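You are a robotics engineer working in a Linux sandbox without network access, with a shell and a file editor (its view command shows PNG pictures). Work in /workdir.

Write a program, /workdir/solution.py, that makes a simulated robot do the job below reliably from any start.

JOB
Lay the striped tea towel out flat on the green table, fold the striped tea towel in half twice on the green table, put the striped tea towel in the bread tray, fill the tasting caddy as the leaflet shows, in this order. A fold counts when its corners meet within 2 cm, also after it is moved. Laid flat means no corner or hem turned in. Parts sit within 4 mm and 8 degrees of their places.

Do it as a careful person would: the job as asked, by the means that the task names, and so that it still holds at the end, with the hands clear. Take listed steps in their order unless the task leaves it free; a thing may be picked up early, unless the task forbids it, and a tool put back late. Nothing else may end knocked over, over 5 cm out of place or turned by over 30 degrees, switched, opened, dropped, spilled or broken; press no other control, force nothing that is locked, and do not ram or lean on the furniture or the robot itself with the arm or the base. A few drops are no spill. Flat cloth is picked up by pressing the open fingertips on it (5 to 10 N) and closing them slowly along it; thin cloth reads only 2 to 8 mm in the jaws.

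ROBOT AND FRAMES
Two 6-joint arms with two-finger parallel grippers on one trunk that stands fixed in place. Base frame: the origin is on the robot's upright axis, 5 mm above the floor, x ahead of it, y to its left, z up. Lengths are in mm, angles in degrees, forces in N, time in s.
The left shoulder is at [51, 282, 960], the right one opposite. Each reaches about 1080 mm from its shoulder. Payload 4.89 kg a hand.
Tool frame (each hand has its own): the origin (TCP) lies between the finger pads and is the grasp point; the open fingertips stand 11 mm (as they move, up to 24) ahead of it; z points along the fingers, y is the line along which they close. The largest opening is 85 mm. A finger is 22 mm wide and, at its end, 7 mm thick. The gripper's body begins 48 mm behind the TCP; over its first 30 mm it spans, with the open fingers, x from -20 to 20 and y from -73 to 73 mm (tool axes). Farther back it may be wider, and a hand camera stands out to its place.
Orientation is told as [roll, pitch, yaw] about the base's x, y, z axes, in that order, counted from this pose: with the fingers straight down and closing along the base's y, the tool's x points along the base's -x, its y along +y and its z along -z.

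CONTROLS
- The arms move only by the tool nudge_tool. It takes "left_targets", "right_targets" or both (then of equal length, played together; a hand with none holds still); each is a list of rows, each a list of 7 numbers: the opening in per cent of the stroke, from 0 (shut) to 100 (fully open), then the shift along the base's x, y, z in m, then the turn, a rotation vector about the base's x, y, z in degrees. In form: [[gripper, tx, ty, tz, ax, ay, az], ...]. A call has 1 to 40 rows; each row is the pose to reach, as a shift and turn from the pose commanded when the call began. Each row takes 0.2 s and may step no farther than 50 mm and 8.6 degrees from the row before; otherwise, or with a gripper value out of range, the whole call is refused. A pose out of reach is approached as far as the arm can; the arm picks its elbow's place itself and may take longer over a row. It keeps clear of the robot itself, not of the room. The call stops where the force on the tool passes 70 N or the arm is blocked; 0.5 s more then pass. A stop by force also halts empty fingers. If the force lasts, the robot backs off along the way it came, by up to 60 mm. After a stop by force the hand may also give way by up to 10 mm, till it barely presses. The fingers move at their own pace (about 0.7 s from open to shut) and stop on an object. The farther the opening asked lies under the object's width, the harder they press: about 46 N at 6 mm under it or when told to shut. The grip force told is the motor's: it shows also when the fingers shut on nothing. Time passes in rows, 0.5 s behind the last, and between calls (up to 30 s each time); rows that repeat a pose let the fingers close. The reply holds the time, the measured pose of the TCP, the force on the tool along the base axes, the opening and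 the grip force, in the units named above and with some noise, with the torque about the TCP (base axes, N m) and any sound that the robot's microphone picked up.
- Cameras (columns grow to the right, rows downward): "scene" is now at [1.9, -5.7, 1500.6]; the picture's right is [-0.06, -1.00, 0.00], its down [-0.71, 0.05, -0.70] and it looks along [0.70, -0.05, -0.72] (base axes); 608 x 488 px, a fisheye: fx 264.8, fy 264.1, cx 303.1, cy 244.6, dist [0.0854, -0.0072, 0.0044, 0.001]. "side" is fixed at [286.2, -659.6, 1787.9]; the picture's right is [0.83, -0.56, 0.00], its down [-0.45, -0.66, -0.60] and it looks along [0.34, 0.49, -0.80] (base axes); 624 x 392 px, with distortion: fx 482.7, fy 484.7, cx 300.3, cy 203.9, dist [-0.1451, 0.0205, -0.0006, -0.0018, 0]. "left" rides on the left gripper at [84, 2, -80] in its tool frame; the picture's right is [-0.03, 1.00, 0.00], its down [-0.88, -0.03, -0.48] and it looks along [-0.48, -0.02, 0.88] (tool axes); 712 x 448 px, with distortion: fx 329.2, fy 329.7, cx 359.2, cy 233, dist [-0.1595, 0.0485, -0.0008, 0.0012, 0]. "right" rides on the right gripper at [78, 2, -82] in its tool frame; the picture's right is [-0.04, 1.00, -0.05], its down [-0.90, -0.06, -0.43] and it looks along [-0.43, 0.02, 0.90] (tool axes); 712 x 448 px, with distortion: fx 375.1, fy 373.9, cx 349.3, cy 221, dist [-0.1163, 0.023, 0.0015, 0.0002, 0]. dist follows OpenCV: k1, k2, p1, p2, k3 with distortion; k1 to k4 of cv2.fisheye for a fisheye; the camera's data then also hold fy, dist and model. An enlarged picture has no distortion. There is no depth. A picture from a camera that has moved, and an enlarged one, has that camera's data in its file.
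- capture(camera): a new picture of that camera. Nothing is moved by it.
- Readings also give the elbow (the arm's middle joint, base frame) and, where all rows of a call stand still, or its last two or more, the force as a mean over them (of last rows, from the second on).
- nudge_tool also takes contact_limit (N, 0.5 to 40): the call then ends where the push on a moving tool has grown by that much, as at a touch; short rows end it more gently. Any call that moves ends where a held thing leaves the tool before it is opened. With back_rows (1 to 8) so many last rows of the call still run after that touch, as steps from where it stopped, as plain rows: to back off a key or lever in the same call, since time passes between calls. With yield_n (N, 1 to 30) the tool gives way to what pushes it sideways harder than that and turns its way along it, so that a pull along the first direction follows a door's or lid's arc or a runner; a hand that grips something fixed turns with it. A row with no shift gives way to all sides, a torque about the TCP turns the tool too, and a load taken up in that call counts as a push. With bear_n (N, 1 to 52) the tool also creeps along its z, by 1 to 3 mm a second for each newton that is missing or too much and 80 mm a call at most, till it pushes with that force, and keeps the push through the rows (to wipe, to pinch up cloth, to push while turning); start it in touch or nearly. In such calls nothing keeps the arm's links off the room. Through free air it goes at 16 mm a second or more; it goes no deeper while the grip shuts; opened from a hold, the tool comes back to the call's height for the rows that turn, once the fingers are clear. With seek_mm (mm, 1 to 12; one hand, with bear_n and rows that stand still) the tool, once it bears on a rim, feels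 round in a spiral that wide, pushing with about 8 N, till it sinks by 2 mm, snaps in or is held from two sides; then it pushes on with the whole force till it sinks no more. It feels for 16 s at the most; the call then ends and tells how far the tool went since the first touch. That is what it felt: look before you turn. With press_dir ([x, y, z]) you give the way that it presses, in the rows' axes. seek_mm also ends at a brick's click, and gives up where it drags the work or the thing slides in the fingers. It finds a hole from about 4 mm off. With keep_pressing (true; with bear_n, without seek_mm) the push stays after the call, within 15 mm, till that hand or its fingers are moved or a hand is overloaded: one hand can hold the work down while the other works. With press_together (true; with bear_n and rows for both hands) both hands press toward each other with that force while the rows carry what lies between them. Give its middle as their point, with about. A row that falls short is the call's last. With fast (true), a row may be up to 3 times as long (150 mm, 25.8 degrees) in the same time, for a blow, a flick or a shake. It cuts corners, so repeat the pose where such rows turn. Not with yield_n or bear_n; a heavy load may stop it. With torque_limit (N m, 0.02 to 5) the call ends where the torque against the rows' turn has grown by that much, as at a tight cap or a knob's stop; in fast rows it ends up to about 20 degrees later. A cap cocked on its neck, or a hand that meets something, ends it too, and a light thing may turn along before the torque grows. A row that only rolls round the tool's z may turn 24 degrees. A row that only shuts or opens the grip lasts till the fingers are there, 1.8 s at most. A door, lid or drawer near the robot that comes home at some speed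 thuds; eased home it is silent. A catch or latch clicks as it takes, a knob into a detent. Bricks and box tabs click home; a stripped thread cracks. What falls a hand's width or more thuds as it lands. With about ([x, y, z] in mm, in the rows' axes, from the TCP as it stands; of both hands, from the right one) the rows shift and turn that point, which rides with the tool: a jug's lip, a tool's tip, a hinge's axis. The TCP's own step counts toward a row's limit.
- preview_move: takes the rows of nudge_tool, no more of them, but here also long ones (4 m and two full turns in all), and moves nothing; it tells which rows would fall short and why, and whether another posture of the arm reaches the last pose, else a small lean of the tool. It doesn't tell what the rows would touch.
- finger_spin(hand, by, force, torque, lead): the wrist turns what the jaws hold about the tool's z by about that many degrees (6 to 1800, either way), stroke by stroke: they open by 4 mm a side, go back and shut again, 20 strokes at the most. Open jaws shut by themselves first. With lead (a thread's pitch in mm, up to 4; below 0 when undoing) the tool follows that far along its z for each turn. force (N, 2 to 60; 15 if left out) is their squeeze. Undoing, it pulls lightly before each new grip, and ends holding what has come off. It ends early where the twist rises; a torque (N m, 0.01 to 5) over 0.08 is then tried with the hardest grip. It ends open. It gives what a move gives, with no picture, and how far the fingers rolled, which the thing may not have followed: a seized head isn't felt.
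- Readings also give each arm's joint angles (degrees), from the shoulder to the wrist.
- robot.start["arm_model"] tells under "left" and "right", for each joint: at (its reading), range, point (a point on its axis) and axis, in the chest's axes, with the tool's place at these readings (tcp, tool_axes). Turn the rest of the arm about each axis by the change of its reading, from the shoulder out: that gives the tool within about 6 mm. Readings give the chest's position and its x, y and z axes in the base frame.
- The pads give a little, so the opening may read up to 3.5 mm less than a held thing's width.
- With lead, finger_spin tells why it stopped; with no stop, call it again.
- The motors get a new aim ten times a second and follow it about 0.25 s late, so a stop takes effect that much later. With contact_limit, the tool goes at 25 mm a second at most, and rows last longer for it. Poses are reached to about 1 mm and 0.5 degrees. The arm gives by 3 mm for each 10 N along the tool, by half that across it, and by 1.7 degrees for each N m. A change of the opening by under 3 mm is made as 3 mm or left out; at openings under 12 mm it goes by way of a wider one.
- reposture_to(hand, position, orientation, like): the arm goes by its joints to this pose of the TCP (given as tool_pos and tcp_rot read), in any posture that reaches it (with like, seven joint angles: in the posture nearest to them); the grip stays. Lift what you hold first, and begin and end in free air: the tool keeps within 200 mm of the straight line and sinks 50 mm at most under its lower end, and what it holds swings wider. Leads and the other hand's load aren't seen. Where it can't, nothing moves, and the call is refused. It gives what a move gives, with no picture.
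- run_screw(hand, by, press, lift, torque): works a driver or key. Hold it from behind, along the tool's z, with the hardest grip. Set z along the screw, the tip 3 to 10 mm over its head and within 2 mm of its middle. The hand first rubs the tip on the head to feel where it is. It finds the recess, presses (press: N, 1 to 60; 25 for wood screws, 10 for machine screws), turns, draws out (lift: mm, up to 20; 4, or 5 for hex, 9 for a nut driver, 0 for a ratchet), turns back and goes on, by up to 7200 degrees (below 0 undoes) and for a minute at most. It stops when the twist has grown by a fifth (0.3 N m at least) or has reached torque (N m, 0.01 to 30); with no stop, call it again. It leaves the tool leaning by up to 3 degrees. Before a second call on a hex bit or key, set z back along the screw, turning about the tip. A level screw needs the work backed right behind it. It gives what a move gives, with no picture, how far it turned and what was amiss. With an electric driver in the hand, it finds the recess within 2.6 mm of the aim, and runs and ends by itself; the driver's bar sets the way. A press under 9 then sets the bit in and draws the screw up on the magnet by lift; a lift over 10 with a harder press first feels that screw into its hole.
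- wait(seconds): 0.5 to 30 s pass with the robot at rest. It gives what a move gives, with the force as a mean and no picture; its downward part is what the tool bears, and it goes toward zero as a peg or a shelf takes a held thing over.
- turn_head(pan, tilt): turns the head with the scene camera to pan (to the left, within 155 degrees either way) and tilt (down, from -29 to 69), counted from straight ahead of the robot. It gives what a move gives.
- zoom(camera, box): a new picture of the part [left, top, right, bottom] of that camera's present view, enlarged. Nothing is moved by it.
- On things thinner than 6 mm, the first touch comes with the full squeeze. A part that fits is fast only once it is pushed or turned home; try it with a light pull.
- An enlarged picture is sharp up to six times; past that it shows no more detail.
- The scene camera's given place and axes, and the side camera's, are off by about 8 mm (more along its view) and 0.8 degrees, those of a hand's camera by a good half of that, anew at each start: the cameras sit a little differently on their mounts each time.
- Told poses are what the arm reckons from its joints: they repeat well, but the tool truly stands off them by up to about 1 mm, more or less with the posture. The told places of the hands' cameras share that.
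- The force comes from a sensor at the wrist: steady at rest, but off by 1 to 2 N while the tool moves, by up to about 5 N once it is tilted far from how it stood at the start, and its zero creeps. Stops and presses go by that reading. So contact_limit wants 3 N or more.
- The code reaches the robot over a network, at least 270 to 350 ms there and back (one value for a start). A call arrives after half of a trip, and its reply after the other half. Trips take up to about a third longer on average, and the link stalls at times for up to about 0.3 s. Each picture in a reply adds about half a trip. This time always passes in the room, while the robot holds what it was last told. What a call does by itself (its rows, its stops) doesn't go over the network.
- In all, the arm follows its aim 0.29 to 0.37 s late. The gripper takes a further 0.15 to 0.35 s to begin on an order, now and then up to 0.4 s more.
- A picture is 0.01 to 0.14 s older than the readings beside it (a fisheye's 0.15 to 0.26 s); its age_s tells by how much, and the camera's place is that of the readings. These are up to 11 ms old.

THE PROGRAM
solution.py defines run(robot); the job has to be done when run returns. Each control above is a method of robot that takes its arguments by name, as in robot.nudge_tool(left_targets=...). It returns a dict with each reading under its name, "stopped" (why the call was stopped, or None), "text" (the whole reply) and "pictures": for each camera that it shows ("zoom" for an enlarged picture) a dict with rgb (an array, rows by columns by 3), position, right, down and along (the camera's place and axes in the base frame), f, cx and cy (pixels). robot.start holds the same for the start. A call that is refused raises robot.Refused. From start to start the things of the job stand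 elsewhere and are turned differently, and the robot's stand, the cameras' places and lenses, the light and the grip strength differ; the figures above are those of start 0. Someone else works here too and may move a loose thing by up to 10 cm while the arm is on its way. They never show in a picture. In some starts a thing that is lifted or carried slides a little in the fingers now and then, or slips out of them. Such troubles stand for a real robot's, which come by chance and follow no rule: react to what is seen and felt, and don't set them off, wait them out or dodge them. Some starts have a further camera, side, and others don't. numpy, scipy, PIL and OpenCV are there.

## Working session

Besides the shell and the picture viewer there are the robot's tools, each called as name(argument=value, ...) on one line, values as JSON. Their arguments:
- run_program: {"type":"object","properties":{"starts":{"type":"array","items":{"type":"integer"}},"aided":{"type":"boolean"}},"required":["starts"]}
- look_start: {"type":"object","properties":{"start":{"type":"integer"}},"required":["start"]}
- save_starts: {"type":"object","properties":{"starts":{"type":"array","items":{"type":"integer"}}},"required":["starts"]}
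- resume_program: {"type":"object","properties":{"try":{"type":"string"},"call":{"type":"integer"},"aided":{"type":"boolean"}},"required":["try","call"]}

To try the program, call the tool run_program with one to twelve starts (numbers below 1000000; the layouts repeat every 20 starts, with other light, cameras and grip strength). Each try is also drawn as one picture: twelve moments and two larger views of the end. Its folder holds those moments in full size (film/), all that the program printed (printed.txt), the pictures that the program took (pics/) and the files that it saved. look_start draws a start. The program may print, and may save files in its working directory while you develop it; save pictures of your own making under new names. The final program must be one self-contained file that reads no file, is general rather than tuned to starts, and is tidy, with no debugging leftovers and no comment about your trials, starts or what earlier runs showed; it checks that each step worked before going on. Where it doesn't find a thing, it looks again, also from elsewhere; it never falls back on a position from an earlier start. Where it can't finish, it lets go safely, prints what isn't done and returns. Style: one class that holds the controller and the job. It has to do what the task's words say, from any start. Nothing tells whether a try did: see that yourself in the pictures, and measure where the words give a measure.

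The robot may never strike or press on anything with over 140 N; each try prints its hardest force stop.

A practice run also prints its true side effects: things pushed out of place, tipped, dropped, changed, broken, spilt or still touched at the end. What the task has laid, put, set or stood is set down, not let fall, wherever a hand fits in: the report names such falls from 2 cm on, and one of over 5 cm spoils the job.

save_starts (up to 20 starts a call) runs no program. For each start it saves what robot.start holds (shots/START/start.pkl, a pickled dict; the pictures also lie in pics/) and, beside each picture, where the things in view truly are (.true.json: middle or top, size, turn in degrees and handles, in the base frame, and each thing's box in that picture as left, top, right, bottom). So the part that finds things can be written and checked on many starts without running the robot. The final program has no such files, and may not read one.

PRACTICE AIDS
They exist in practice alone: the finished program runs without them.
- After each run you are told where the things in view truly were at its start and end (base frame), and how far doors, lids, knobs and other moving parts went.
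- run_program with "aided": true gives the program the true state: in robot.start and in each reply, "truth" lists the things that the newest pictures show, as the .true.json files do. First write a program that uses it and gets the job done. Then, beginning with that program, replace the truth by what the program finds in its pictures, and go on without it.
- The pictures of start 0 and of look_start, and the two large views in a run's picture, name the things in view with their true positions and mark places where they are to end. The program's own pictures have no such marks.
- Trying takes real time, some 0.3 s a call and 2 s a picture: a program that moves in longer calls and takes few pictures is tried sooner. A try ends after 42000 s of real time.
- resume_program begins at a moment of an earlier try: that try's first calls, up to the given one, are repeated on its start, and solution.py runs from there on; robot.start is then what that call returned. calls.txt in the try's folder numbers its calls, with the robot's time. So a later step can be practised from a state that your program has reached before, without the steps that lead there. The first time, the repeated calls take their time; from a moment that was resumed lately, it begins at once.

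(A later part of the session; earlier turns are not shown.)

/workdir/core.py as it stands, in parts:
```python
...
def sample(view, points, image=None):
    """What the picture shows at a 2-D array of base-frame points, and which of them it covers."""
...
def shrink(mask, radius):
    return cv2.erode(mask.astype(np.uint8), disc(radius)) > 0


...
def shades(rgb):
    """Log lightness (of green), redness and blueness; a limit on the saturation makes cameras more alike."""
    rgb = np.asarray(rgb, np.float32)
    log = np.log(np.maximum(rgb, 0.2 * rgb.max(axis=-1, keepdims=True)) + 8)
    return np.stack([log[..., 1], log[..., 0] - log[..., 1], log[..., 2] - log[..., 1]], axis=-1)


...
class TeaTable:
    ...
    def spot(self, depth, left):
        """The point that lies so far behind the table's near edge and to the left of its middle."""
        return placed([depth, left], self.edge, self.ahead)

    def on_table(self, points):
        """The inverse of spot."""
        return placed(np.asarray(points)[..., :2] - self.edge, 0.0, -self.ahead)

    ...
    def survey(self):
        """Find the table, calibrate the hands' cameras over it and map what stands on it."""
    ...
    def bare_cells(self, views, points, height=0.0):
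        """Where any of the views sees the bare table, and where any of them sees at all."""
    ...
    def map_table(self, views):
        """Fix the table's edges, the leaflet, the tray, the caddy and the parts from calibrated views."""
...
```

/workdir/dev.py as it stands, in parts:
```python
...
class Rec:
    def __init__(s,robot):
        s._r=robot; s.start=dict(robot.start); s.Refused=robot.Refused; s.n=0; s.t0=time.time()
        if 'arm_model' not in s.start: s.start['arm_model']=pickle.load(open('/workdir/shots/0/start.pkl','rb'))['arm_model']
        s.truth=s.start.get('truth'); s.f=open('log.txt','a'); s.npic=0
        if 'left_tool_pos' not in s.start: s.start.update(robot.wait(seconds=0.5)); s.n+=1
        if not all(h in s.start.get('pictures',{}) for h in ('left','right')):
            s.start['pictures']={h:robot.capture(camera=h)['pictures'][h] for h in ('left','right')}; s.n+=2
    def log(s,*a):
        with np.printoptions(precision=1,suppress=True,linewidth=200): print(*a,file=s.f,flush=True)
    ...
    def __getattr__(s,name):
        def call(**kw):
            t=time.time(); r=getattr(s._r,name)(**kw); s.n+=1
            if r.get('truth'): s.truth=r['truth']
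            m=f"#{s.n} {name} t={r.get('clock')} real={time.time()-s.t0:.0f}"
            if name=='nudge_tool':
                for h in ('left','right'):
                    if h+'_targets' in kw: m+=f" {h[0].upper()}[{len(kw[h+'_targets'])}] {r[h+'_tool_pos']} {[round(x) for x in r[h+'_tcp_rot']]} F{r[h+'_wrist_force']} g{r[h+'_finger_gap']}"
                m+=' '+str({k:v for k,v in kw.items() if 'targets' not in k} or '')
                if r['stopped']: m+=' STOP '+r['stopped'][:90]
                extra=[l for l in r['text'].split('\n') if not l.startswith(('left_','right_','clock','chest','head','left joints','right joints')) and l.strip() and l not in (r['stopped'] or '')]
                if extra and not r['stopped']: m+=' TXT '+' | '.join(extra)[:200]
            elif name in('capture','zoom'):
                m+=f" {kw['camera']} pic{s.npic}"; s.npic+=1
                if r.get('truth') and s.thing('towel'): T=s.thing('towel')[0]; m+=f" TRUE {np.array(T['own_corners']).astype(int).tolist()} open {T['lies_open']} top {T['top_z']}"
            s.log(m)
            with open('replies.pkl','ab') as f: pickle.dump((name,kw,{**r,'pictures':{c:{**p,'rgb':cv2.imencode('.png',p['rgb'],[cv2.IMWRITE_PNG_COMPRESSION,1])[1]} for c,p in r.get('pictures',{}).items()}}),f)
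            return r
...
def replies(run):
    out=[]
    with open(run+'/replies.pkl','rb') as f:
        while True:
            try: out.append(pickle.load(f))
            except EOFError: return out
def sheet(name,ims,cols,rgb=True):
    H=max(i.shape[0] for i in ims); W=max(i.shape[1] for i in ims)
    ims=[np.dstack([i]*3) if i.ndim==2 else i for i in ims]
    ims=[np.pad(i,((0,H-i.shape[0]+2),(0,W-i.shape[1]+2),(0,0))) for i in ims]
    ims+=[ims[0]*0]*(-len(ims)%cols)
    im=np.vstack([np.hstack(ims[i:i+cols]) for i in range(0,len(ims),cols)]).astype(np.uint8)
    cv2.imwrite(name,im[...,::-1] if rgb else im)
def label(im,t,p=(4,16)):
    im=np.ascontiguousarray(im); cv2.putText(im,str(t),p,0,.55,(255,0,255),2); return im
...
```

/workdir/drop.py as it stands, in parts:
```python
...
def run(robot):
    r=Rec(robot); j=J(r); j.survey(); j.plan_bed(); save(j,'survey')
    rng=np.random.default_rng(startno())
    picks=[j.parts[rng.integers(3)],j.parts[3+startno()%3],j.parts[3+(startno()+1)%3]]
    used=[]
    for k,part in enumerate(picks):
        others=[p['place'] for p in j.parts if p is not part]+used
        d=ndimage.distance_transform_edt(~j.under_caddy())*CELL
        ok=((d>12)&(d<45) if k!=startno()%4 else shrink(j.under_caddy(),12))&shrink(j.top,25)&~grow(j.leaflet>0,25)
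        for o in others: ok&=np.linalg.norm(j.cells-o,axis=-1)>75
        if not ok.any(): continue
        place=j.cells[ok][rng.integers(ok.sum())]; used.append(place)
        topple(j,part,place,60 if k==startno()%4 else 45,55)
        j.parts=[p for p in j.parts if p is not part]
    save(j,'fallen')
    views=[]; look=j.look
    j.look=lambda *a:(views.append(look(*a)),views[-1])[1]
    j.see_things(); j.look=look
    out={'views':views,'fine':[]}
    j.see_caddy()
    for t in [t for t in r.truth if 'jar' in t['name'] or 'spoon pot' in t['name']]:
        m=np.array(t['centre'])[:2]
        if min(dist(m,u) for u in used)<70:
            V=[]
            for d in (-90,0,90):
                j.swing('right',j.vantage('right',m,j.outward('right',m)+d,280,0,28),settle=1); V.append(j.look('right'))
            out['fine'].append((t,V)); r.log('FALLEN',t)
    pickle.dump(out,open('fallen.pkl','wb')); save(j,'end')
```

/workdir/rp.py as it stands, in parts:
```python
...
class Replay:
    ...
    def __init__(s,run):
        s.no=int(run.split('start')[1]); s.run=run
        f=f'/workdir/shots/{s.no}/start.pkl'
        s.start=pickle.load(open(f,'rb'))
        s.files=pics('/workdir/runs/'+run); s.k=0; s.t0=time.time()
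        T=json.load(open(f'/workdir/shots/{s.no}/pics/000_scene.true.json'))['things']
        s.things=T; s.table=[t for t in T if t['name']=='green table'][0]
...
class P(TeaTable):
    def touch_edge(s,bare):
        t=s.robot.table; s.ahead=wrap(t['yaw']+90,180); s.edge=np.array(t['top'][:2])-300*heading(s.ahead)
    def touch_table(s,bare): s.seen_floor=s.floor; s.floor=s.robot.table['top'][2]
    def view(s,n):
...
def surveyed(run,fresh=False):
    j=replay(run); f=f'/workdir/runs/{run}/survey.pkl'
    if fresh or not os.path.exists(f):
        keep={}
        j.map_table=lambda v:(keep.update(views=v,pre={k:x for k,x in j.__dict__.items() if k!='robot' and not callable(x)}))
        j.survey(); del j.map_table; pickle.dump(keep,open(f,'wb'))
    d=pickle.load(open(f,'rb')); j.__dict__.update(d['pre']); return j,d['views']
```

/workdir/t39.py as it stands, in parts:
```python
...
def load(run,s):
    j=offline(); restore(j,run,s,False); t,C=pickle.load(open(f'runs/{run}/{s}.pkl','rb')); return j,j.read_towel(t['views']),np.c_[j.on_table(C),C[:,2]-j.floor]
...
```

View /workdir/v/a.png

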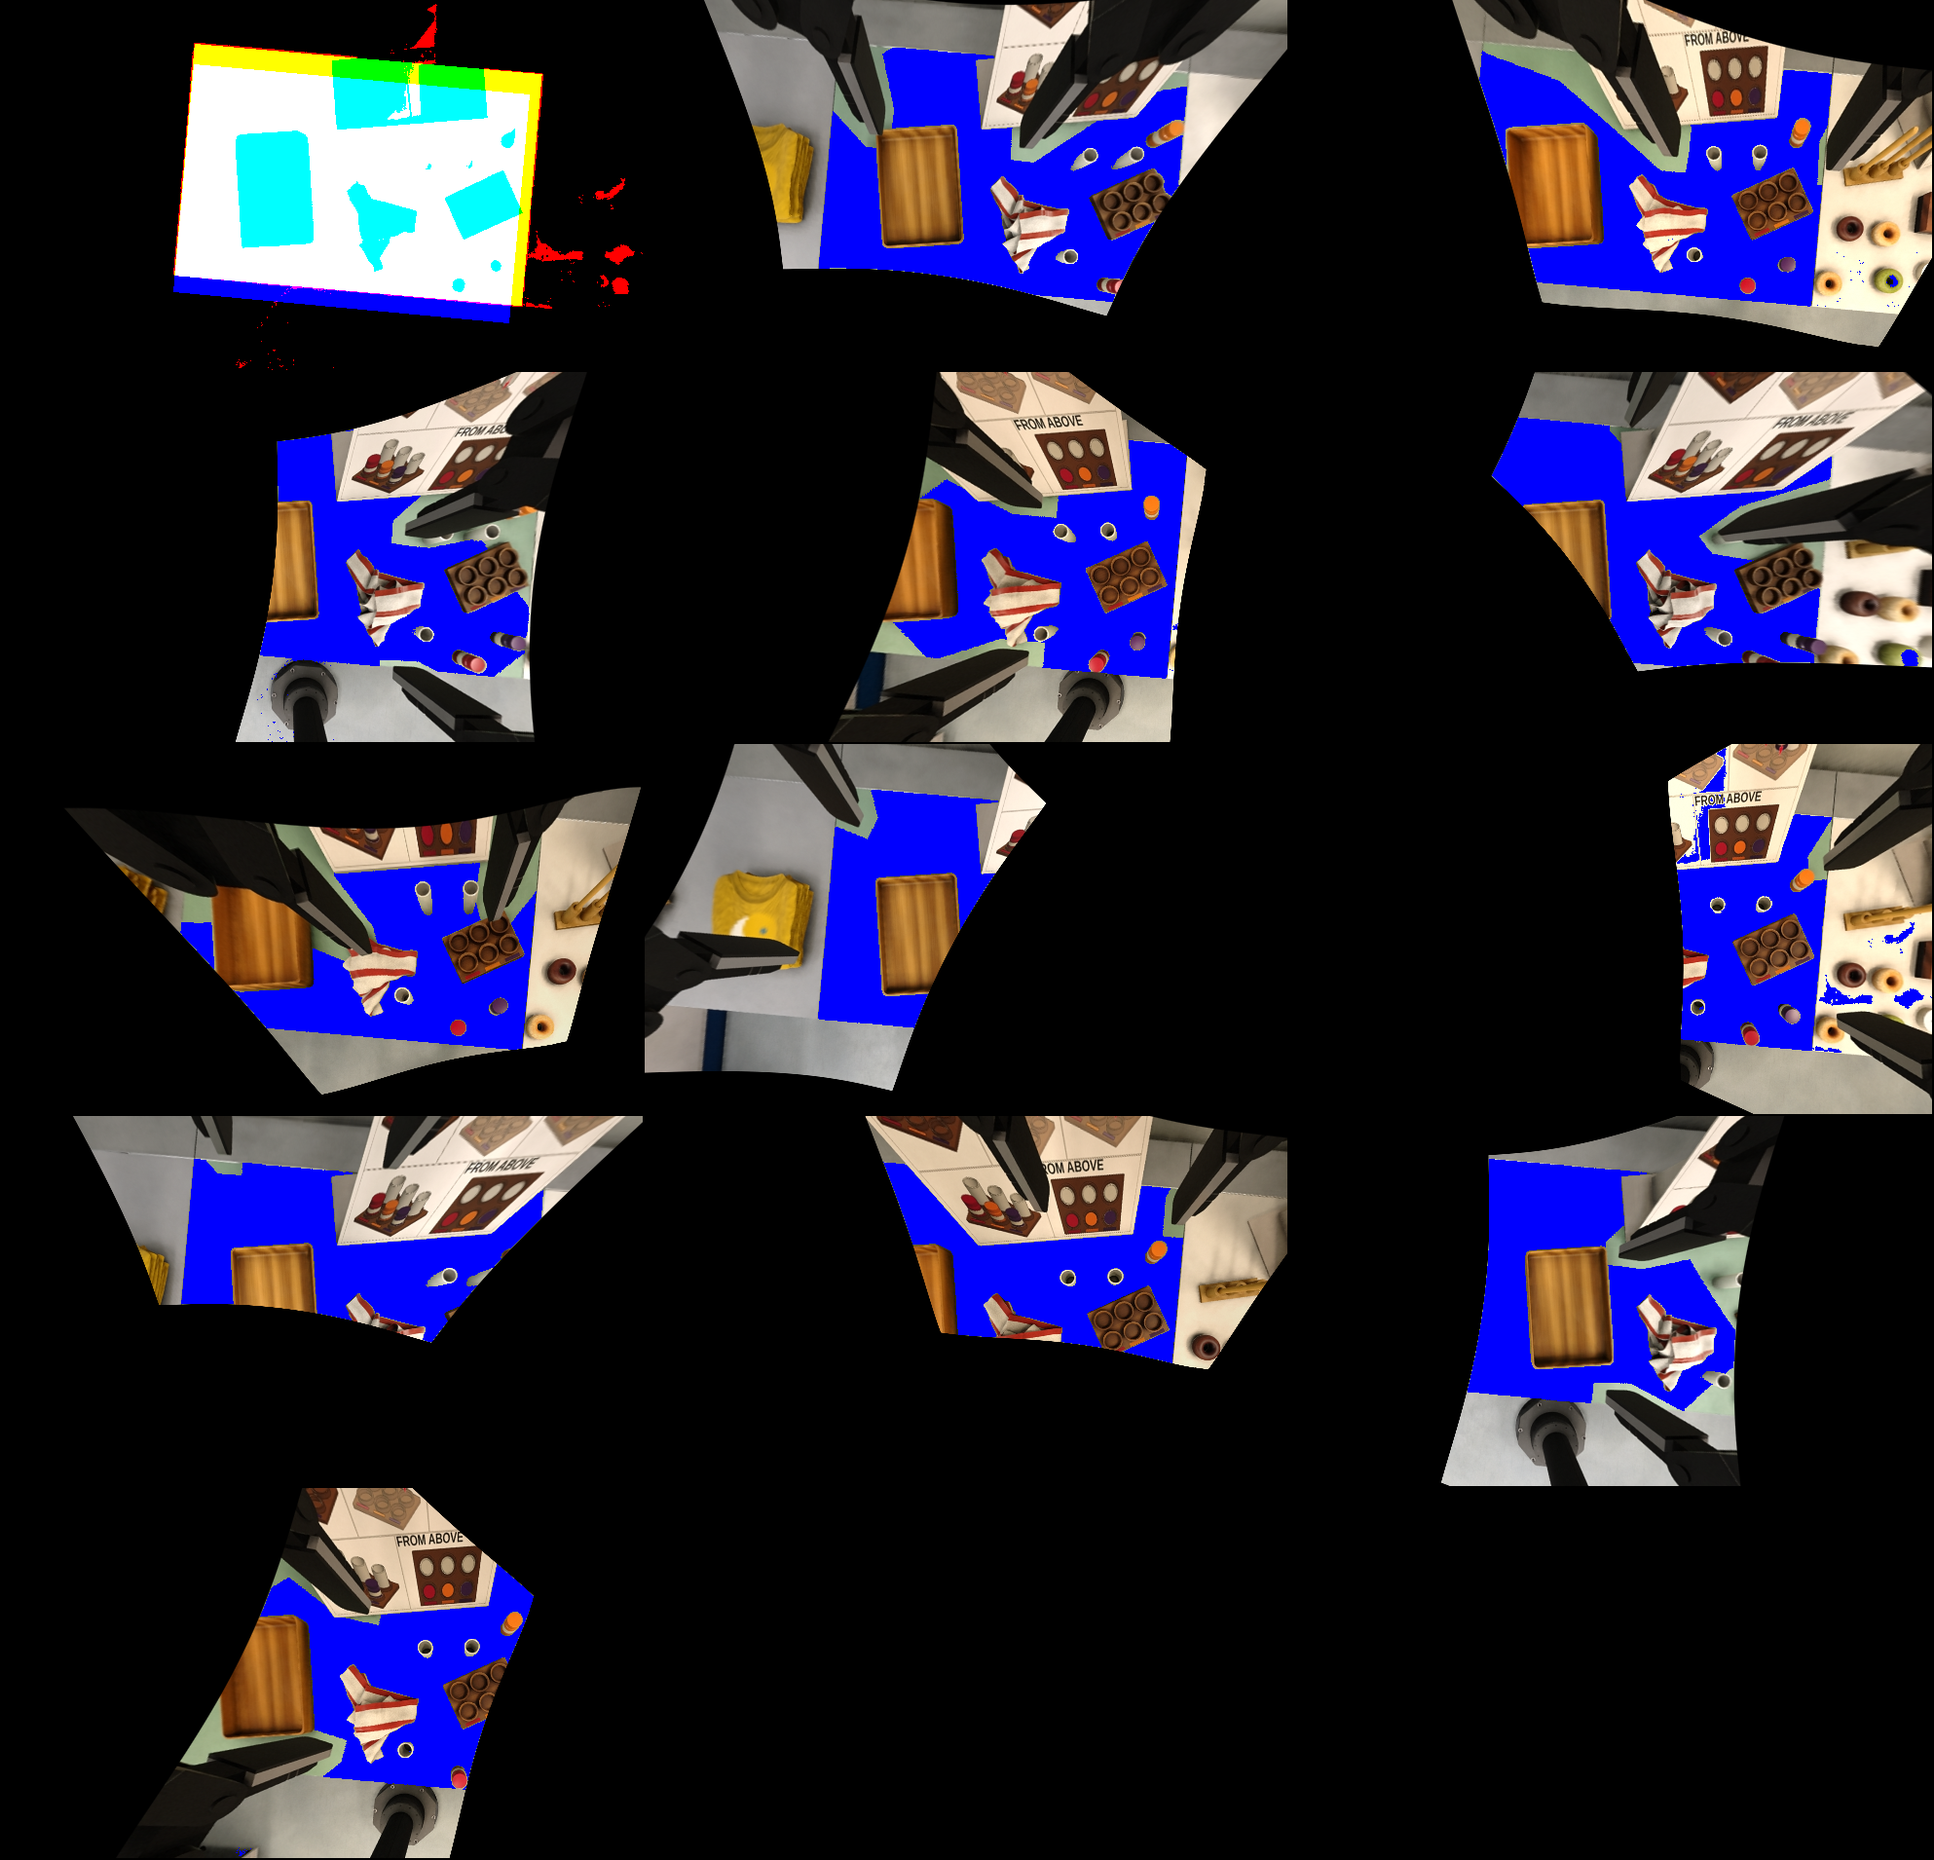

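```bash
cd /workdir; nproc; cat > t62.py <<'E'
from dev import *
import re
for f in sorted(glob.glob('runs/*/log.txt')):
    L=[l for l in open(f) if 'left the tool' in l and re.search(r' g(2[5-9]|3\d)\.',l)]
    if not L or not os.path.exists(os.path.dirname(f)+'/replies.pkl'): 
        if L: print(f,'no replies')
        continue
    R=replies(os.path.dirname(f))
    for k,(n,kw,r) in enumerate(R):
        if r.get('stopped') and 'left the tool' in r['stopped']:
            h='right' if 'right hand' in r['stopped'] else 'left'
            if not 25<r[h+'_finger_gap']<40: continue
            P=lambda r:[t for t in r.get('truth') or [] if 'jar' in t['name'] or 'spoon pot' in t['name']]
            before={(t['name'],tuple(t['centre'])) for _,_,q in R[:k] for t in P(q)}
            after={(t['name'],tuple(t['centre']),t['tilt']) for _,_,q in R[k:k+12] for t in P(q) if (t['name'],tuple(t['centre'])) not in before}
            print(f,'from',R[k-1][2][h+'_tool_pos'],'stop',r[h+'_tool_pos'],r[h+'_tcp_rot'],after)
E
python3 t62.py; ls runs | sed 's/.*start//' | sort -n | uniq | tr '\n' ' '; df -h /workdir | tail -1
```

```text
2
runs/039_start43/log.txt from [887.3, -104.5, 775.1] stop [789.6, -158.3, 842.9] [0.2, 0.1, 10.6] {('strawberry jam jar', (832.0, -141.0, 753.0), 0)}
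runs/050_start51/log.txt from [720.9, -9.3, 782.7] stop [702.1, -154.6, 850.0] [0.1, -0.3, 13.6] {('strawberry jam jar', (710.0, -146.0, 761.0), 0)}
runs/055_start57/log.txt from [652.9, -234.6, 787.8] stop [663.5, -250.5, 855.9] [-0.1, 0.1, 6.6] {('marmalade jar', (653.0, -231.0, 764.0), 0)}
runs/059_start72/log.txt from [656.7, -314.2, 789.8] stop [671.5, -309.2, 869.6] [-0.1, 0.0, -13.3] set()
runs/059_start73/log.txt from [638.5, -338.4, 790.2] stop [648.3, -340.7, 868.4] [0.0, 0.1, -8.4] {('blueberry jam jar', (640.0, -327.0, 769.0), 0)}
runs/059_start74/log.txt from [952.4, -150.7, 776.2] stop [867.9, -134.8, 855.1] [0.1, -10.1, 10.5] {('strawberry jam jar', (959.0, -142.0, 753.0), 90)}
runs/059_start80/log.txt from [671.4, -328.0, 777.8] stop [733.1, -342.1, 856.8] [0.0, -9.7, 21.1] {('blueberry jam jar', (715.0, -377.0, 753.0), 91)}
runs/061_start84/log.txt from [881.9, -29.2, 776.7] stop [879.4, -23.6, 842.7] [-0.1, -12.1, -64.4] {('marmalade jar', (873.0, -10.0, 760.0), 90)}
runs/062_start84/log.txt from [765.7, -326.1, 796.7] stop [748.7, -162.5, 850.1] [-0.2, 0.2, 4.2] {('spoon pot', (791.0, -180.0, 760.0), 90)}
runs/073_start112/log.txt from [946.3, -168.1, 784.4] stop [898.3, -175.1, 864.4] [0.0, -10.0, 7.5] {('strawberry jam jar', (951.0, -173.0, 762.0), 0)}
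38 40 41 42 43 44 45 46 47 48 49 50 51 52 53 54 55 56 57 58 59 60 61 62 63 64 65 66 67 68 69 70 71 72 73 74 75 76 77 78 79 80 81 82 83 84 85 86 87 88 89 90 91 92 93 94 95 96 97 98 99 100 101 102 103 104 105 106 107 108 109 110 111 112 113 114 115 116 117 118 119 120 121 122 123 127 /dev/vda        252G   27G   55G  33% /
```

save_starts(starts=[93,94,95,96,97,98,99,100,101,102,103,104,105,106,107,108,109,110,111,112])

```text
shots/93: start.pkl, pics/000_scene.true.json, pics/000_right.true.json, pics/000_left.true.json, pics/000_side.true.json
shots/94: start.pkl, pics/000_scene.true.json, pics/000_right.true.json, pics/000_left.true.json, pics/000_side.true.json
shots/95: start.pkl, pics/000_scene.true.json, pics/000_right.true.json, pics/000_left.true.json, pics/000_side.true.json
shots/96: start.pkl, pics/000_scene.true.json, pics/000_right.true.json, pics/000_left.true.json, pics/000_side.true.json
shots/97: start.pkl, pics/000_scene.true.json, pics/000_right.true.json, pics/000_left.true.json, pics/000_side.true.json
shots/98: start.pkl, pics/000_scene.true.json, pics/000_right.true.json, pics/000_left.true.json, pics/000_side.true.json
shots/99: start.pkl, pics/000_scene.true.json, pics/000_right.true.json, pics/000_left.true.json, pics/000_side.true.json
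shots/100: start.pkl, pics/000_scene.true.json, pics/000_right.true.json, pics/000_left.true.json, pics/000_side.true.json
shots/101: start.pkl, pics/000_scene.true.json, pics/000_right.true.json, pics/000_left.true.json, pics/000_side.true.json
shots/102: start.pkl, pics/000_scene.true.json, pics/000_right.true.json, pics/000_left.true.json, pics/000_side.true.json
shots/103: start.pkl, pics/000_scene.true.json, pics/000_right.true.json, pics/000_left.true.json, pics/000_side.true.json
shots/104: start.pkl, pics/000_scene.true.json, pics/000_right.true.json, pics/000_left.true.json, pics/000_side.true.json
shots/105: start.pkl, pics/000_scene.true.json, pics/000_right.true.json, pics/000_left.true.json, pics/000_side.true.json
shots/106: start.pkl, pics/000_scene.true.json, pics/000_right.true.json, pics/000_left.true.json, pics/000_side.true.json
shots/107: start.pkl, pics/000_scene.true.json, pics/000_right.true.json, pics/000_left.true.json, pics/000_side.true.json
shots/108: start.pkl, pics/000_scene.true.json, pics/000_right.true.json, pics/000_left.true.json, pics/000_side.true.json
shots/109: start.pkl, pics/000_scene.true.json, pics/000_right.true.json, pics/000_left.true.json, pics/000_side.true.json
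shots/110: start.pkl, pics/000_scene.true.json, pics/000_right.true.json, pics/000_left.true.json, pics/000_side.true.json
shots/111: start.pkl, pics/000_scene.true.json, pics/000_right.true.json, pics/000_left.true.json, pics/000_side.true.json
shots/112: start.pkl, pics/000_scene.true.json, pics/000_right.true.json, pics/000_left.true.json, pics/000_side.true.json
```

```bash
cd /workdir; ls runs | tr '\n' ' '; cat > t63.py <<'E'
from rp import *
for run in sys.argv[1:]:
    try: j,v=surveyed(run); print(run,round(j.floor-j.robot.table['top'][2],1),flush=True)
    except Exception as e: print(run,'ERR',repr(e),flush=True)
E
nohup python3 t63.py $(ls runs | grep -E "^(074|073_start1|066_start(9[3-9]|10))") > t63.out 2>&1 &
```

```text
030_start38 031_start38 032_start38 033_start38 034_start38 035_start38 036_start38 037_start38 038_start38 039_start40 039_start41 039_start42 039_start43 039_start44 039_start47 040_start40 040_start41 040_start42 040_start43 040_start44 040_start47 041_start40 041_start41 041_start42 041_start43 041_start44 041_start47 042_start40 042_start41 042_start42 042_start43 042_start44 042_start47 043_start43 044_start43 045_start43 046_start43 047_start43 048_start43 049_start43 050_start45 050_start46 050_start48 050_start49 050_start50 050_start51 051_start45 051_start46 051_start49 051_start52 051_start53 051_start54 052_start53 053_start53 054_start53 055_start55 055_start56 055_start57 055_start58 055_start59 055_start60 056_start53 057_start53 058_start61 058_start62 058_start63 058_start64 058_start65 058_start66 058_start67 058_start68 058_start69 058_start70 059_start71 059_start72 059_start73 059_start74 059_start75 059_start76 059_start77 059_start78 059_start79 059_start80 059_start87 059_start89 060_start81 060_start82 060_start83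 060_start84 060_start85 060_start86 060_start88 060_start90 061_start84 062_start84 063_start82 064_start90 065_start85 066_start100 066_start101 066_start102 066_start91 066_start92 066_start93 066_start94 066_start95 066_start96 066_start97 066_start98 066_start99 067_start99 068_start99 069_start99 070_start99 071_start99 072_start45 072_start58 072_start67 072_start72 072_start87 072_start99 073_start103 073_start104 073_start105 073_start106 073_start107 073_start108 073_start109 073_start110 073_start111 073_start112 073_start58 073_start99 074_start113 074_start114 074_start115 074_start116 074_start117 074_start118 074_start119 074_start120 074_start121 074_start122 074_start123 074_start127 075_start115 
```

save_starts(starts=[73,74,75,76,77,78,79,80,81,82,83,84,85,86,87,88,89,90,91,92])

```text
shots/73: start.pkl, pics/000_scene.true.json, pics/000_right.true.json, pics/000_left.true.json, pics/000_side.true.json
shots/74: start.pkl, pics/000_scene.true.json, pics/000_right.true.json, pics/000_left.true.json, pics/000_side.true.json
shots/75: start.pkl, pics/000_scene.true.json, pics/000_right.true.json, pics/000_left.true.json, pics/000_side.true.json
shots/76: start.pkl, pics/000_scene.true.json, pics/000_right.true.json, pics/000_left.true.json, pics/000_side.true.json
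shots/77: start.pkl, pics/000_scene.true.json, pics/000_right.true.json, pics/000_left.true.json, pics/000_side.true.json
shots/78: start.pkl, pics/000_scene.true.json, pics/000_right.true.json, pics/000_left.true.json, pics/000_side.true.json
shots/79: start.pkl, pics/000_scene.true.json, pics/000_right.true.json, pics/000_left.true.json, pics/000_side.true.json
shots/80: start.pkl, pics/000_scene.true.json, pics/000_right.true.json, pics/000_left.true.json, pics/000_side.true.json
shots/81: start.pkl, pics/000_scene.true.json, pics/000_right.true.json, pics/000_left.true.json, pics/000_side.true.json
shots/82: start.pkl, pics/000_scene.true.json, pics/000_right.true.json, pics/000_left.true.json, pics/000_side.true.json
shots/83: start.pkl, pics/000_scene.true.json, pics/000_right.true.json, pics/000_left.true.json, pics/000_side.true.json
shots/84: start.pkl, pics/000_scene.true.json, pics/000_right.true.json, pics/000_left.true.json, pics/000_side.true.json
shots/85: start.pkl, pics/000_scene.true.json, pics/000_right.true.json, pics/000_left.true.json, pics/000_side.true.json
shots/86: start.pkl, pics/000_scene.true.json, pics/000_right.true.json, pics/000_left.true.json, pics/000_side.true.json
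shots/87: start.pkl, pics/000_scene.true.json, pics/000_right.true.json, pics/000_left.true.json, pics/000_side.true.json
shots/88: start.pkl, pics/000_scene.true.json, pics/000_right.true.json, pics/000_left.true.json, pics/000_side.true.json
shots/89: start.pkl, pics/000_scene.true.json, pics/000_right.true.json, pics/000_left.true.json, pics/000_side.true.json
shots/90: start.pkl, pics/000_scene.true.json, pics/000_right.true.json, pics/000_left.true.json, pics/000_side.true.json
shots/91: start.pkl, pics/000_scene.true.json, pics/000_right.true.json, pics/000_left.true.json, pics/000_side.true.json
shots/92: start.pkl, pics/000_scene.true.json, pics/000_right.true.json, pics/000_left.true.json, pics/000_side.true.json
```

```bash
cd /workdir; cat t63.out
```

```text
066_start100 -0.2
066_start101 -0.2
066_start102 -0.3
066_start93 1.4
066_start94 2.1
066_start95 -0.9
066_start96 0.9
066_start97 ERR IndexError('list index out of range')
066_start98 -0.6
066_start99 0.6
073_start103 -5.4
073_start104 0.7
073_start105 0.6
073_start106 1.3
073_start107 0.6
073_start108 1.1
073_start109 -0.3
073_start110 -0.2
073_start111 2.0
073_start112 1.3
074_start113 -2.4
074_start114 1.6
074_start115 -1.0
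074_start116 0.3
074_start117 ERR IndexError('list index out of range')
074_start118 -1.2
074_start119 -0.9
074_start120 -0.2
074_start121 0.3
074_start122 0.5
074_start123 1.9
074_start127 1.7
```

```bash
cd /workdir; python3 - <<'E'
s=open('rp.py').read()
s=s.replace("T=json.load(open(f'/workdir/shots/{s.no}/pics/000_scene.true.json'))['things']","T=[t for f in glob.glob(f'/workdir/shots/{s.no}/pics/*.true.json') for t in json.load(open(f))['things']]")
open('rp.py','w').write(s)
E
python3 t63.py 066_start97 074_start117 066_start91 066_start92 $(ls runs | grep -E "^060") > t63.out 2>&1 &
python3 t63.py $(ls runs | grep -E "^059_start(7[3-9]|8)"); wait; cat t63.out
```

```text
059_start73 -0.9
059_start74 1.7
059_start75 -2.0
059_start76 2.0
059_start77 2.9
059_start78 -0.8
059_start79 0.8
059_start80 0.9
059_start87 -2.1
059_start89 -0.6
066_start97 ERR IndexError('list index out of range')
074_start117 ERR IndexError('list index out of range')
066_start91 1.1
066_start92 -0.8
060_start81 -3.2
060_start82 -1.9
060_start83 -0.8
060_start84 -0.0
060_start85 -0.7
060_start86 1.4
060_start88 0.7
060_start90 -2.6
```

```bash
cd /workdir; python3 -c "
import json,glob
for f in glob.glob('shots/117/pics/*.true.json'): print([ (t['name'],t.get('top')) for t in json.load(open(f))['things'] if 'top' in t or 'table' in t['name']])
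"; python3 -c "
from rp import *
surveyed('074_start117')" 2>&1 | tail -8; grep -h -o '"name": "green table[^}]*' shots/{17,77}/pics/*scene.true.json
```

```text
[('bread tray', [832.0, 249.0, 746.0])]
[('bread tray', [832.0, 249.0, 746.0])]
[('bread tray', [832.0, 249.0, 746.0])]
[('bread tray', [832.0, 249.0, 746.0])]
  File "/workdir/rp.py", line 40, in surveyed
    j=replay(run); f=f'/workdir/runs/{run}/survey.pkl'
  File "/workdir/rp.py", line 38, in replay
    r=Replay(run); j=cls(r); r.j=j; return j
  File "/workdir/rp.py", line 12, in __init__
    s.things=T; s.table=[t for t in T if t['name']=='green table'][0]
                        ~~~~~~~~~~~~~~~~~~~~~~~~~~~~~~~~~~~~~~~~~~^^^
IndexError: list index out of range
"name": "green table", "top": [882.0, -52.0, 741.0], "size": [890.0, 590.0], "yaw": -96.0
```

```bash
cd /workdir; python3 - <<'E'
s=open('rp.py').read()
s=s.replace("s.table=[t for t in T if t['name']=='green table'][0]","s.table=([t for t in T if t['name']=='green table']+[{'top':[0,0,t['top'][2]-5]} for t in T if t['name']=='bread tray' and 'top' in t])[0]")
s=s.replace("t=s.robot.table; s.ahead","t=s.robot.table\n        if 'yaw' in t: s.ahead")
open('rp.py','w').write(s)
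E
python3 t63.py 066_start97 074_start117
cat > t64.py <<'E'
from rp import *
ims=[]
for f in sorted(glob.glob('runs/*/survey.pkl'),key=lambda f:int(f.split('start')[1].split('/')[0])):
    run=f.split('/')[1]; j,views=surveyed(run)
    j.note_things=lambda v:True
    j.map_table(views)
    safe=shrink(j.top,6); hi=[];red=[]
    cnt=0;cov=0
    for v in views:
        b,c=j.bare_cells([v],j.cells); cnt=cnt+b*1; cov=cov+c*1
    sure=shrink((cnt==cov)&(cov>1)&j.top,3)
    for v in views:
        im,seen=sample(v,at(j.cells,j.floor),cv2.GaussianBlur(v['rgb'],(0,0),.7)); t=shades(im)-v['table']
        hi.append(np.percentile(t[seen&sure][:,0],99.9)); red.append(np.percentile(im[seen&sure][:,0],99.9))
    print(run,'leaflet',(j.leaflet>0).sum(),'hi',np.round(max(hi),2),'red',max(red))
    bare=cnt>0
    ims.append(label(np.dstack([bare*255,j.top*155,(j.leaflet>0)*255]).astype(np.uint8)[::-1].transpose(1,0,2)[::-1][::2,100:620:2],run[9:]))
sheet('v/a.png',ims,7)
E
python3 t64.py
```

```text
066_start97 3.0
074_start117 2.6
059_start73 leaflet 14224 hi 0.3 red 196.0
059_start74 leaflet 16531 hi 0.28 red 197.0
059_start75 leaflet 13102 hi 0.29 red 175.0
059_start76 leaflet 14023 hi 0.23 red 170.0
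059_start77 leaflet 19364 hi 0.31 red 150.5620000000008
059_start78 leaflet 11825 hi 0.42 red 189.0
059_start79 leaflet 17075 hi 0.25 red 179.0
059_start80 leaflet 16447 hi 0.34 red 178.0
060_start81 leaflet 14123 hi 0.34 red 208.0
060_start82 leaflet 11447 hi 0.28 red 175.0
060_start83 leaflet 13874 hi 0.3 red 183.0
060_start84 leaflet 15491 hi 0.34 red 188.0
060_start85 leaflet 17745 hi 0.37 red 151.0
060_start86 leaflet 16565 hi 0.28 red 149.0
059_start87 leaflet 14053 hi 0.24 red 196.0
060_start88 leaflet 12280 hi 0.27 red 163.0
059_start89 leaflet 12086 hi 0.36 red 178.0
060_start90 leaflet 17511 hi 0.29 red 159.0
066_start91 leaflet 16407 hi 0.33 red 232.0
066_start92 leaflet 14992 hi 0.32 red 156.0
066_start93 leaflet 14383 hi 0.35 red 152.0
066_start94 leaflet 16265 hi 0.27 red 175.0
066_start95 leaflet 13141 hi 0.29 red 161.0
066_start96 leaflet 14093 hi 0.31 red 174.0
066_start97 leaflet 19032 hi 0.34 red 160.00900000000183
066_start98 leaflet 11809 hi 0.25 red 142.0
066_start99 leaflet 17246 hi 0.31 red 145.0
066_start100 leaflet 16422 hi 0.26 red 159.0
066_start101 leaflet 14075 hi 0.23 red 180.0
066_start102 leaflet 11500 hi 0.35 red 169.64600000000428
073_start103 leaflet 13681 hi 0.26 red 158.0
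073_start104 leaflet 15698 hi 0.36 red 175.0
073_start105 leaflet 17755 hi 0.22 red 162.71400000000358
073_start106 leaflet 15995 hi 0.28 red 180.0
073_start107 leaflet 14370 hi 0.33 red 161.0
073_start108 leaflet 12122 hi 0.36 red 179.0
073_start109 leaflet 12254 hi 0.32 red 207.0
073_start110 leaflet 17660 hi 0.29 red 194.0
073_start111 leaflet 16326 hi 0.25 red 141.0
073_start112 leaflet 14887 hi 0.28 red 147.0
074_start113 leaflet 14092 hi 0.27 red 159.0
074_start114 leaflet 16283 hi 0.28 red 158.0
074_start115 leaflet 13146 hi 0.29 red 169.0
074_start116 leaflet 13453 hi 0.39 red 209.0
074_start117 leaflet 19082 hi 0.37 red 167.0
074_start118 leaflet 11794 hi 0.29 red 187.0
074_start119 leaflet 17169 hi 0.35 red 168.0
074_start120 leaflet 16444 hi 0.31 red 198.0
074_start121 leaflet 14011 hi 0.35 red 190.26800000000367
074_start122 leaflet 11519 hi 0.3 red 142.0
074_start123 leaflet 14101 hi 0.31 red 164.0
074_start127 leaflet 0 hi 0.28 red 206.0
```

View /workdir/v/a.png

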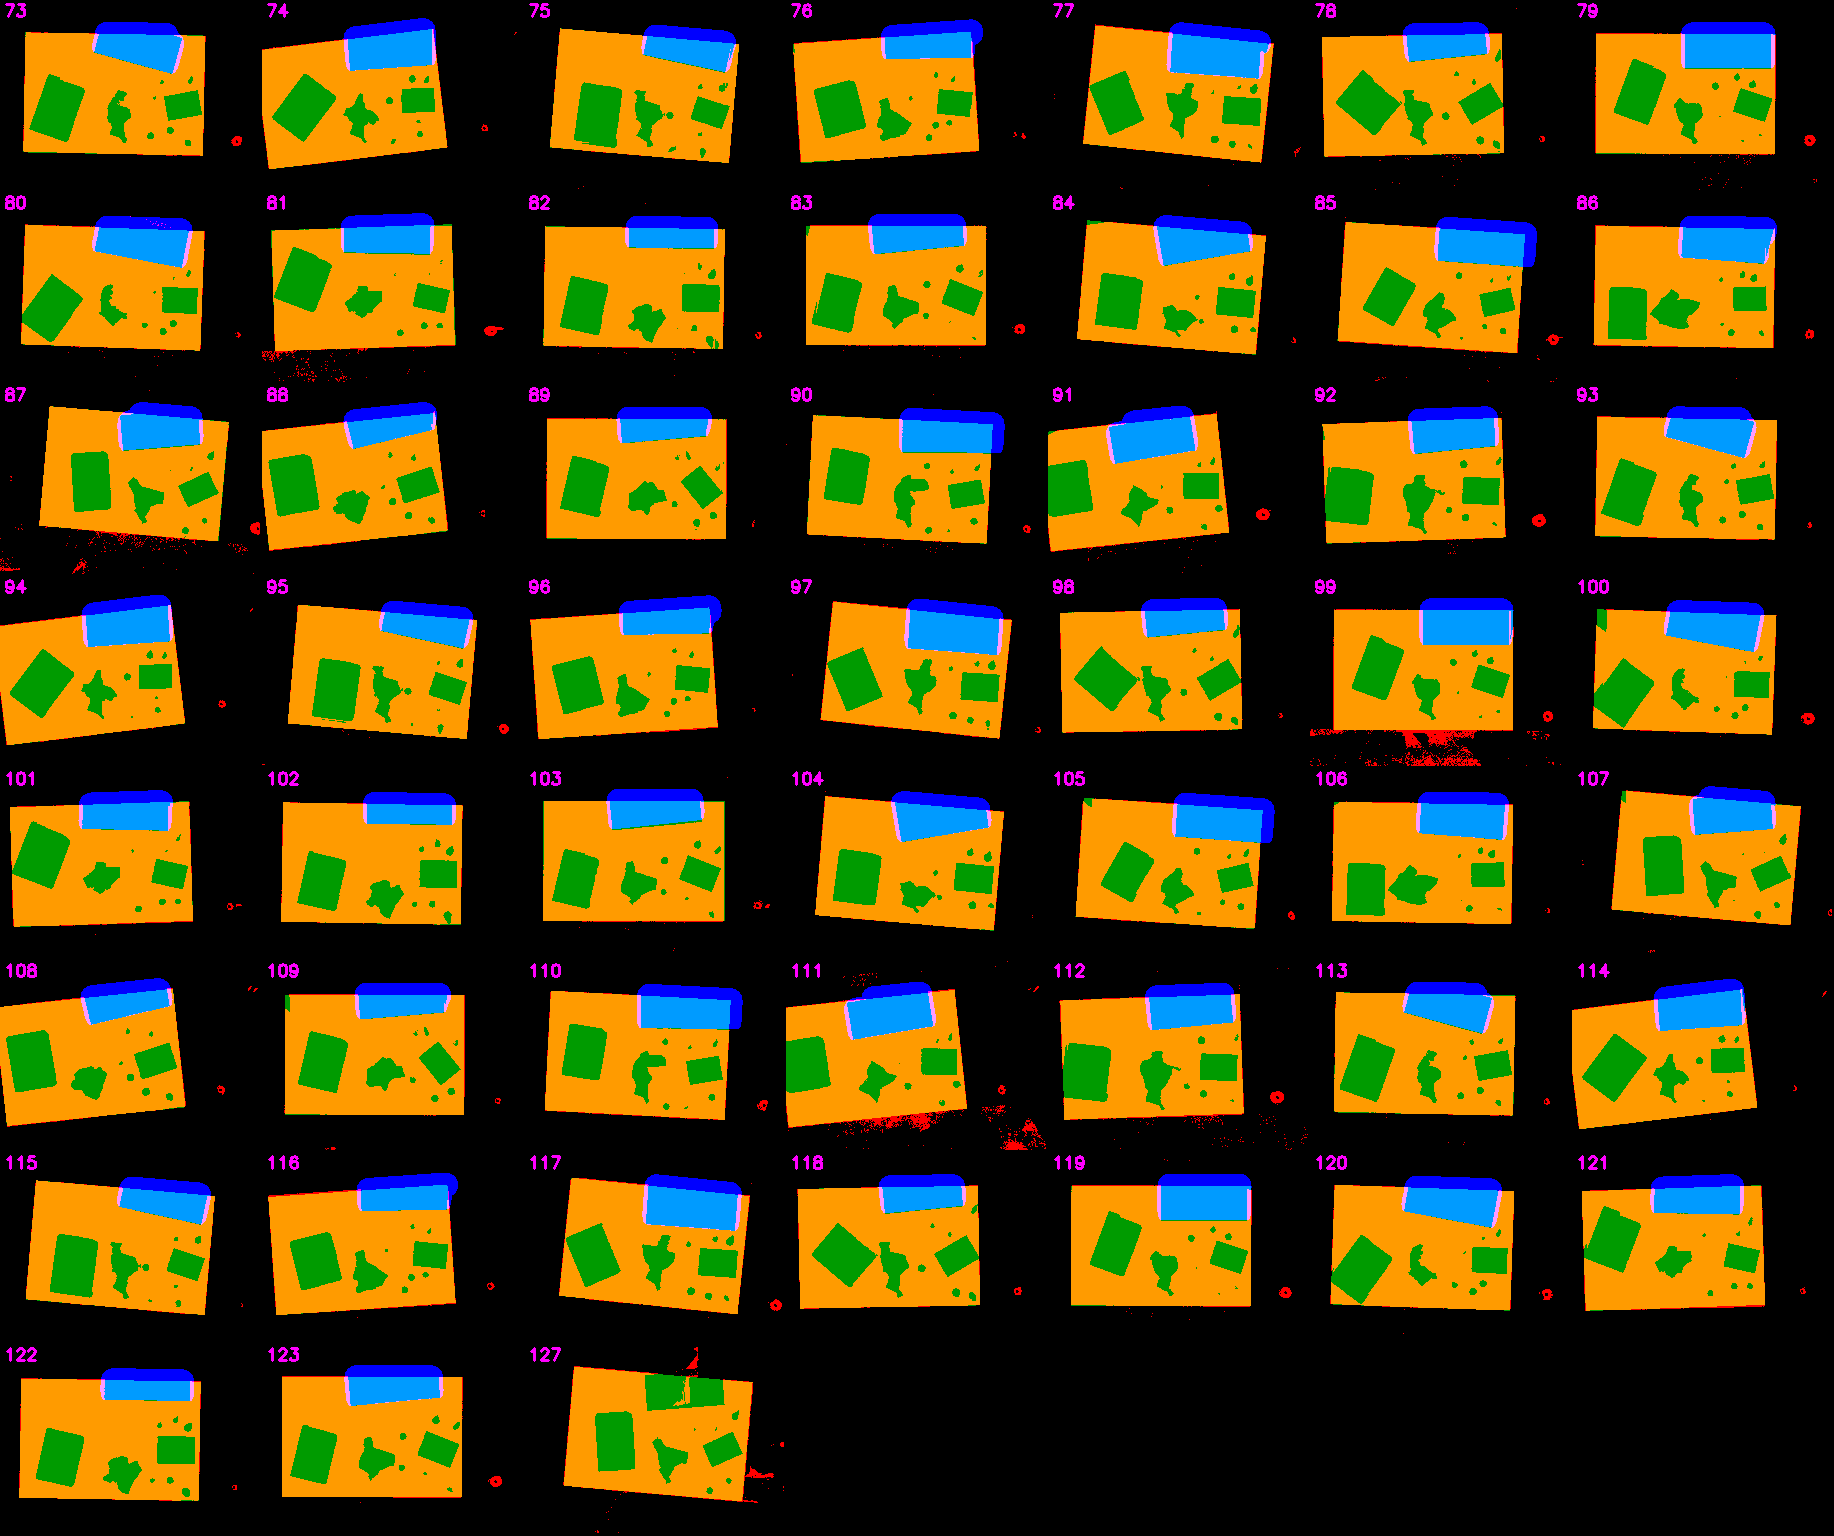

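```bash
cd /workdir; cat > t65.py <<'E'
from rp import *
for f in sorted(glob.glob('runs/*/survey.pkl'),key=lambda f:int(f.split('start')[1].split('/')[0])):
    run=f.split('/')[1]; j,views=surveyed(run)
    if 'yaw' not in j.robot.table: continue
    j.note_things=lambda v:True
    keep={}
    def te(bare):
        keep['p']=np.array([j.spot(0,0)]); keep['a']=j.ahead; P.touch_edge(j,bare)
    j.touch_edge=te
    first=np.array([j.spot(0,-300),j.spot(0,300)])
    j.map_table(views)
    d,l=np.moveaxis(j.on_table(j.cells),-1,0)
    fl=(d<-8)&(d>-60)&(abs(l)<440); tb=(d>5)&(d<20)&(abs(l)<440)&(l>-150)
    F=[];T=[]
    for v in views:
        if j.on_table(v['origin'])[0]<70: continue
        im,seen=sample(v,at(j.cells,j.floor),cv2.GaussianBlur(v['rgb'],(0,0),.7)); t=shades(im)-v['table']
        if (seen&fl).sum()>300: F.append(np.percentile(t[seen&fl],30,axis=0))
        if (seen&tb).sum()>300: T.append(np.percentile(t[seen&tb],70,axis=0))
    print(run,'scene',j.on_table(first)[:,0].round(),'err',j.on_table(keep['p'])[0,0].round(1),round(keep['a']-j.ahead,2),'floor',np.min(F,0).round(2),'table',np.max(T,0).round(2))
E
python3 t65.py
```

```text
059_start73 scene [-19. -18.] err 2.9 -0.51 floor [-0.9   0.13  0.16] table [0.23 0.04 0.04]
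059_start74 scene [-9. -7.] err 0.4 0.13 floor [-0.73  0.14  0.17] table [0.18 0.04 0.04]
059_start75 scene [-3. -6.] err -1.4 -0.07 floor [-0.8   0.15  0.13] table [0.17 0.05 0.04]
059_start76 scene [-30. -27.] err 0.8 -0.42 floor [-0.9   0.17  0.18] table [0.2  0.05 0.05]
059_start77 scene [-22. -23.] err 0.9 -0.01 floor [-0.84  0.14  0.13] table [0.27 0.04 0.04]
059_start78 scene [-17. -22.] err 0.2 0.19 floor [-0.8   0.16  0.09] table [0.24 0.05 0.02]
059_start79 scene [-42. -35.] err 1.7 -0.53 floor [-1.08  0.1   0.13] table [0.23 0.03 0.04]
059_start80 scene [-32. -26.] err 0.7 -0.1 floor [-0.75  0.14  0.14] table [0.22 0.04 0.03]
060_start81 scene [-23. -27.] err -5.0 -0.34 floor [-0.97  0.11  0.09] table [0.2  0.03 0.03]
060_start82 scene [-32. -32.] err -1.4 0.27 floor [-0.93  0.12  0.14] table [0.19 0.03 0.03]
060_start83 scene [-38. -30.] err -2.6 -0.0 floor [-0.92  0.12  0.13] table [0.21 0.04 0.04]
060_start84 scene [-18. -31.] err -0.2 0.11 floor [-0.85  0.18  0.15] table [0.25 0.05 0.03]
060_start85 scene [-3. -8.] err -4.5 0.12 floor [-0.91  0.11  0.15] table [0.26 0.05 0.05]
060_start86 scene [-27. -37.] err 0.0 0.2 floor [-0.95  0.14  0.13] table [0.15 0.05 0.04]
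059_start87 scene [-42. -37.] err -3.3 -0.17 floor [-0.89  0.11  0.09] table [0.17 0.03 0.02]
060_start88 scene [-36. -46.] err -3.6 0.5 floor [-0.75  0.16  0.18] table [0.23 0.05 0.05]
059_start89 scene [-1. -8.] err -1.1 -0.01 floor [-0.97  0.16  0.18] table [0.22 0.05 0.06]
060_start90 scene [-34. -40.] err -1.4 -0.03 floor [-0.94  0.14  0.18] table [0.22 0.04 0.04]
066_start91 scene [-39. -33.] err -1.8 0.08 floor [-0.9   0.12  0.1 ] table [0.23 0.03 0.03]
066_start92 scene [-31. -34.] err -0.9 -0.1 floor [-0.74  0.15  0.12] table [0.21 0.04 0.03]
066_start93 scene [-29. -20.] err -0.2 -0.28 floor [-0.75  0.2   0.22] table [0.22 0.05 0.04]
066_start94 scene [-17. -17.] err 0.7 -0.02 floor [-0.62  0.15  0.14] table [0.2  0.04 0.03]
066_start95 scene [-15. -12.] err -0.4 -0.01 floor [-0.86  0.1   0.17] table [0.19 0.04 0.03]
066_start96 scene [-36. -29.] err -1.5 -0.4 floor [-0.88  0.18  0.15] table [0.2  0.03 0.03]
066_start98 scene [-3. -7.] err -0.7 0.02 floor [-0.65  0.15  0.18] table [0.22 0.04 0.04]
066_start99 scene [-41. -37.] err 1.0 -1.33 floor [-1.12  0.09  0.12] table [0.29 0.04 0.03]
066_start100 scene [-46. -43.] err 0.0 0.02 floor [-0.97  0.14  0.12] table [0.2  0.05 0.03]
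066_start101 scene [-45. -38.] err -0.1 -0.42 floor [-1.03  0.13  0.14] table [0.19 0.03 0.03]
066_start102 scene [-27. -29.] err 0.6 0.08 floor [-0.9   0.15  0.21] table [0.21 0.04 0.03]
073_start103 scene [-18. -25.] err -5.3 -0.42 floor [-0.96  0.15  0.12] table [0.24 0.05 0.04]
073_start104 scene [-24. -26.] err 0.2 0.08 floor [-1.06  0.19  0.23] table [0.3  0.05 0.06]
073_start105 scene [-29. -26.] err 0.4 0.21 floor [-1.1   0.18  0.13] table [0.19 0.06 0.03]
073_start106 scene [-25. -40.] err 1.3 0.05 floor [-0.87  0.13  0.15] table [0.18 0.04 0.04]
073_start107 scene [-29. -29.] err -0.5 -0.1 floor [-0.96  0.13  0.1 ] table [0.18 0.03 0.04]
073_start108 scene [-10. -11.] err -0.1 0.35 floor [-0.92  0.15  0.11] table [0.29 0.03 0.03]
073_start109 scene [-22. -29.] err 0.8 -0.38 floor [-0.95  0.13  0.08] table [0.23 0.05 0.04]
073_start110 scene [-25. -38.] err -2.3 -0.06 floor [-1.04  0.14  0.15] table [0.22 0.04 0.04]
073_start111 scene [-44. -47.] err -2.8 0.03 floor [-0.91  0.11  0.11] table [0.23 0.03 0.02]
073_start112 scene [-15. -27.] err -3.0 -0.44 floor [-0.91  0.11  0.12] table [0.25 0.03 0.03]
074_start113 scene [-26. -31.] err -1.2 -0.56 floor [-0.79  0.15  0.12] table [0.23 0.07 0.03]
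074_start114 scene [-13. -15.] err 0.5 -0.07 floor [-0.7   0.13  0.16] table [0.2  0.04 0.04]
074_start115 scene [-11. -12.] err -0.7 -0.26 floor [-0.9   0.17  0.16] table [0.18 0.05 0.04]
074_start116 scene [-46. -42.] err -2.3 -0.42 floor [-1.02  0.14  0.14] table [0.19 0.03 0.03]
074_start118 scene [-2. -8.] err -0.6 0.1 floor [-0.97  0.13  0.13] table [0.21 0.04 0.04]
074_start119 scene [-11. -11.] err -0.1 -0.65 floor [-0.92  0.12  0.15] table [0.23 0.04 0.04]
074_start120 scene [-14.  -2.] err 0.2 0.05 floor [-0.94  0.16  0.13] table [0.2  0.04 0.03]
074_start121 scene [-20.  -5.] err -3.2 -0.81 floor [-0.99  0.15  0.19] table [0.18 0.03 0.05]
074_start122 scene [-28. -38.] err 0.7 -0.02 floor [-0.87  0.17  0.19] table [0.22 0.05 0.04]
074_start123 scene [-32. -30.] err 2.0 -0.34 floor [-0.81  0.15  0.15] table [0.21 0.04 0.03]
074_start127 scene [-44. -42.] err -1.4 -0.17 floor [-1.    0.11  0.09] table [0.26 0.03 0.04]
```

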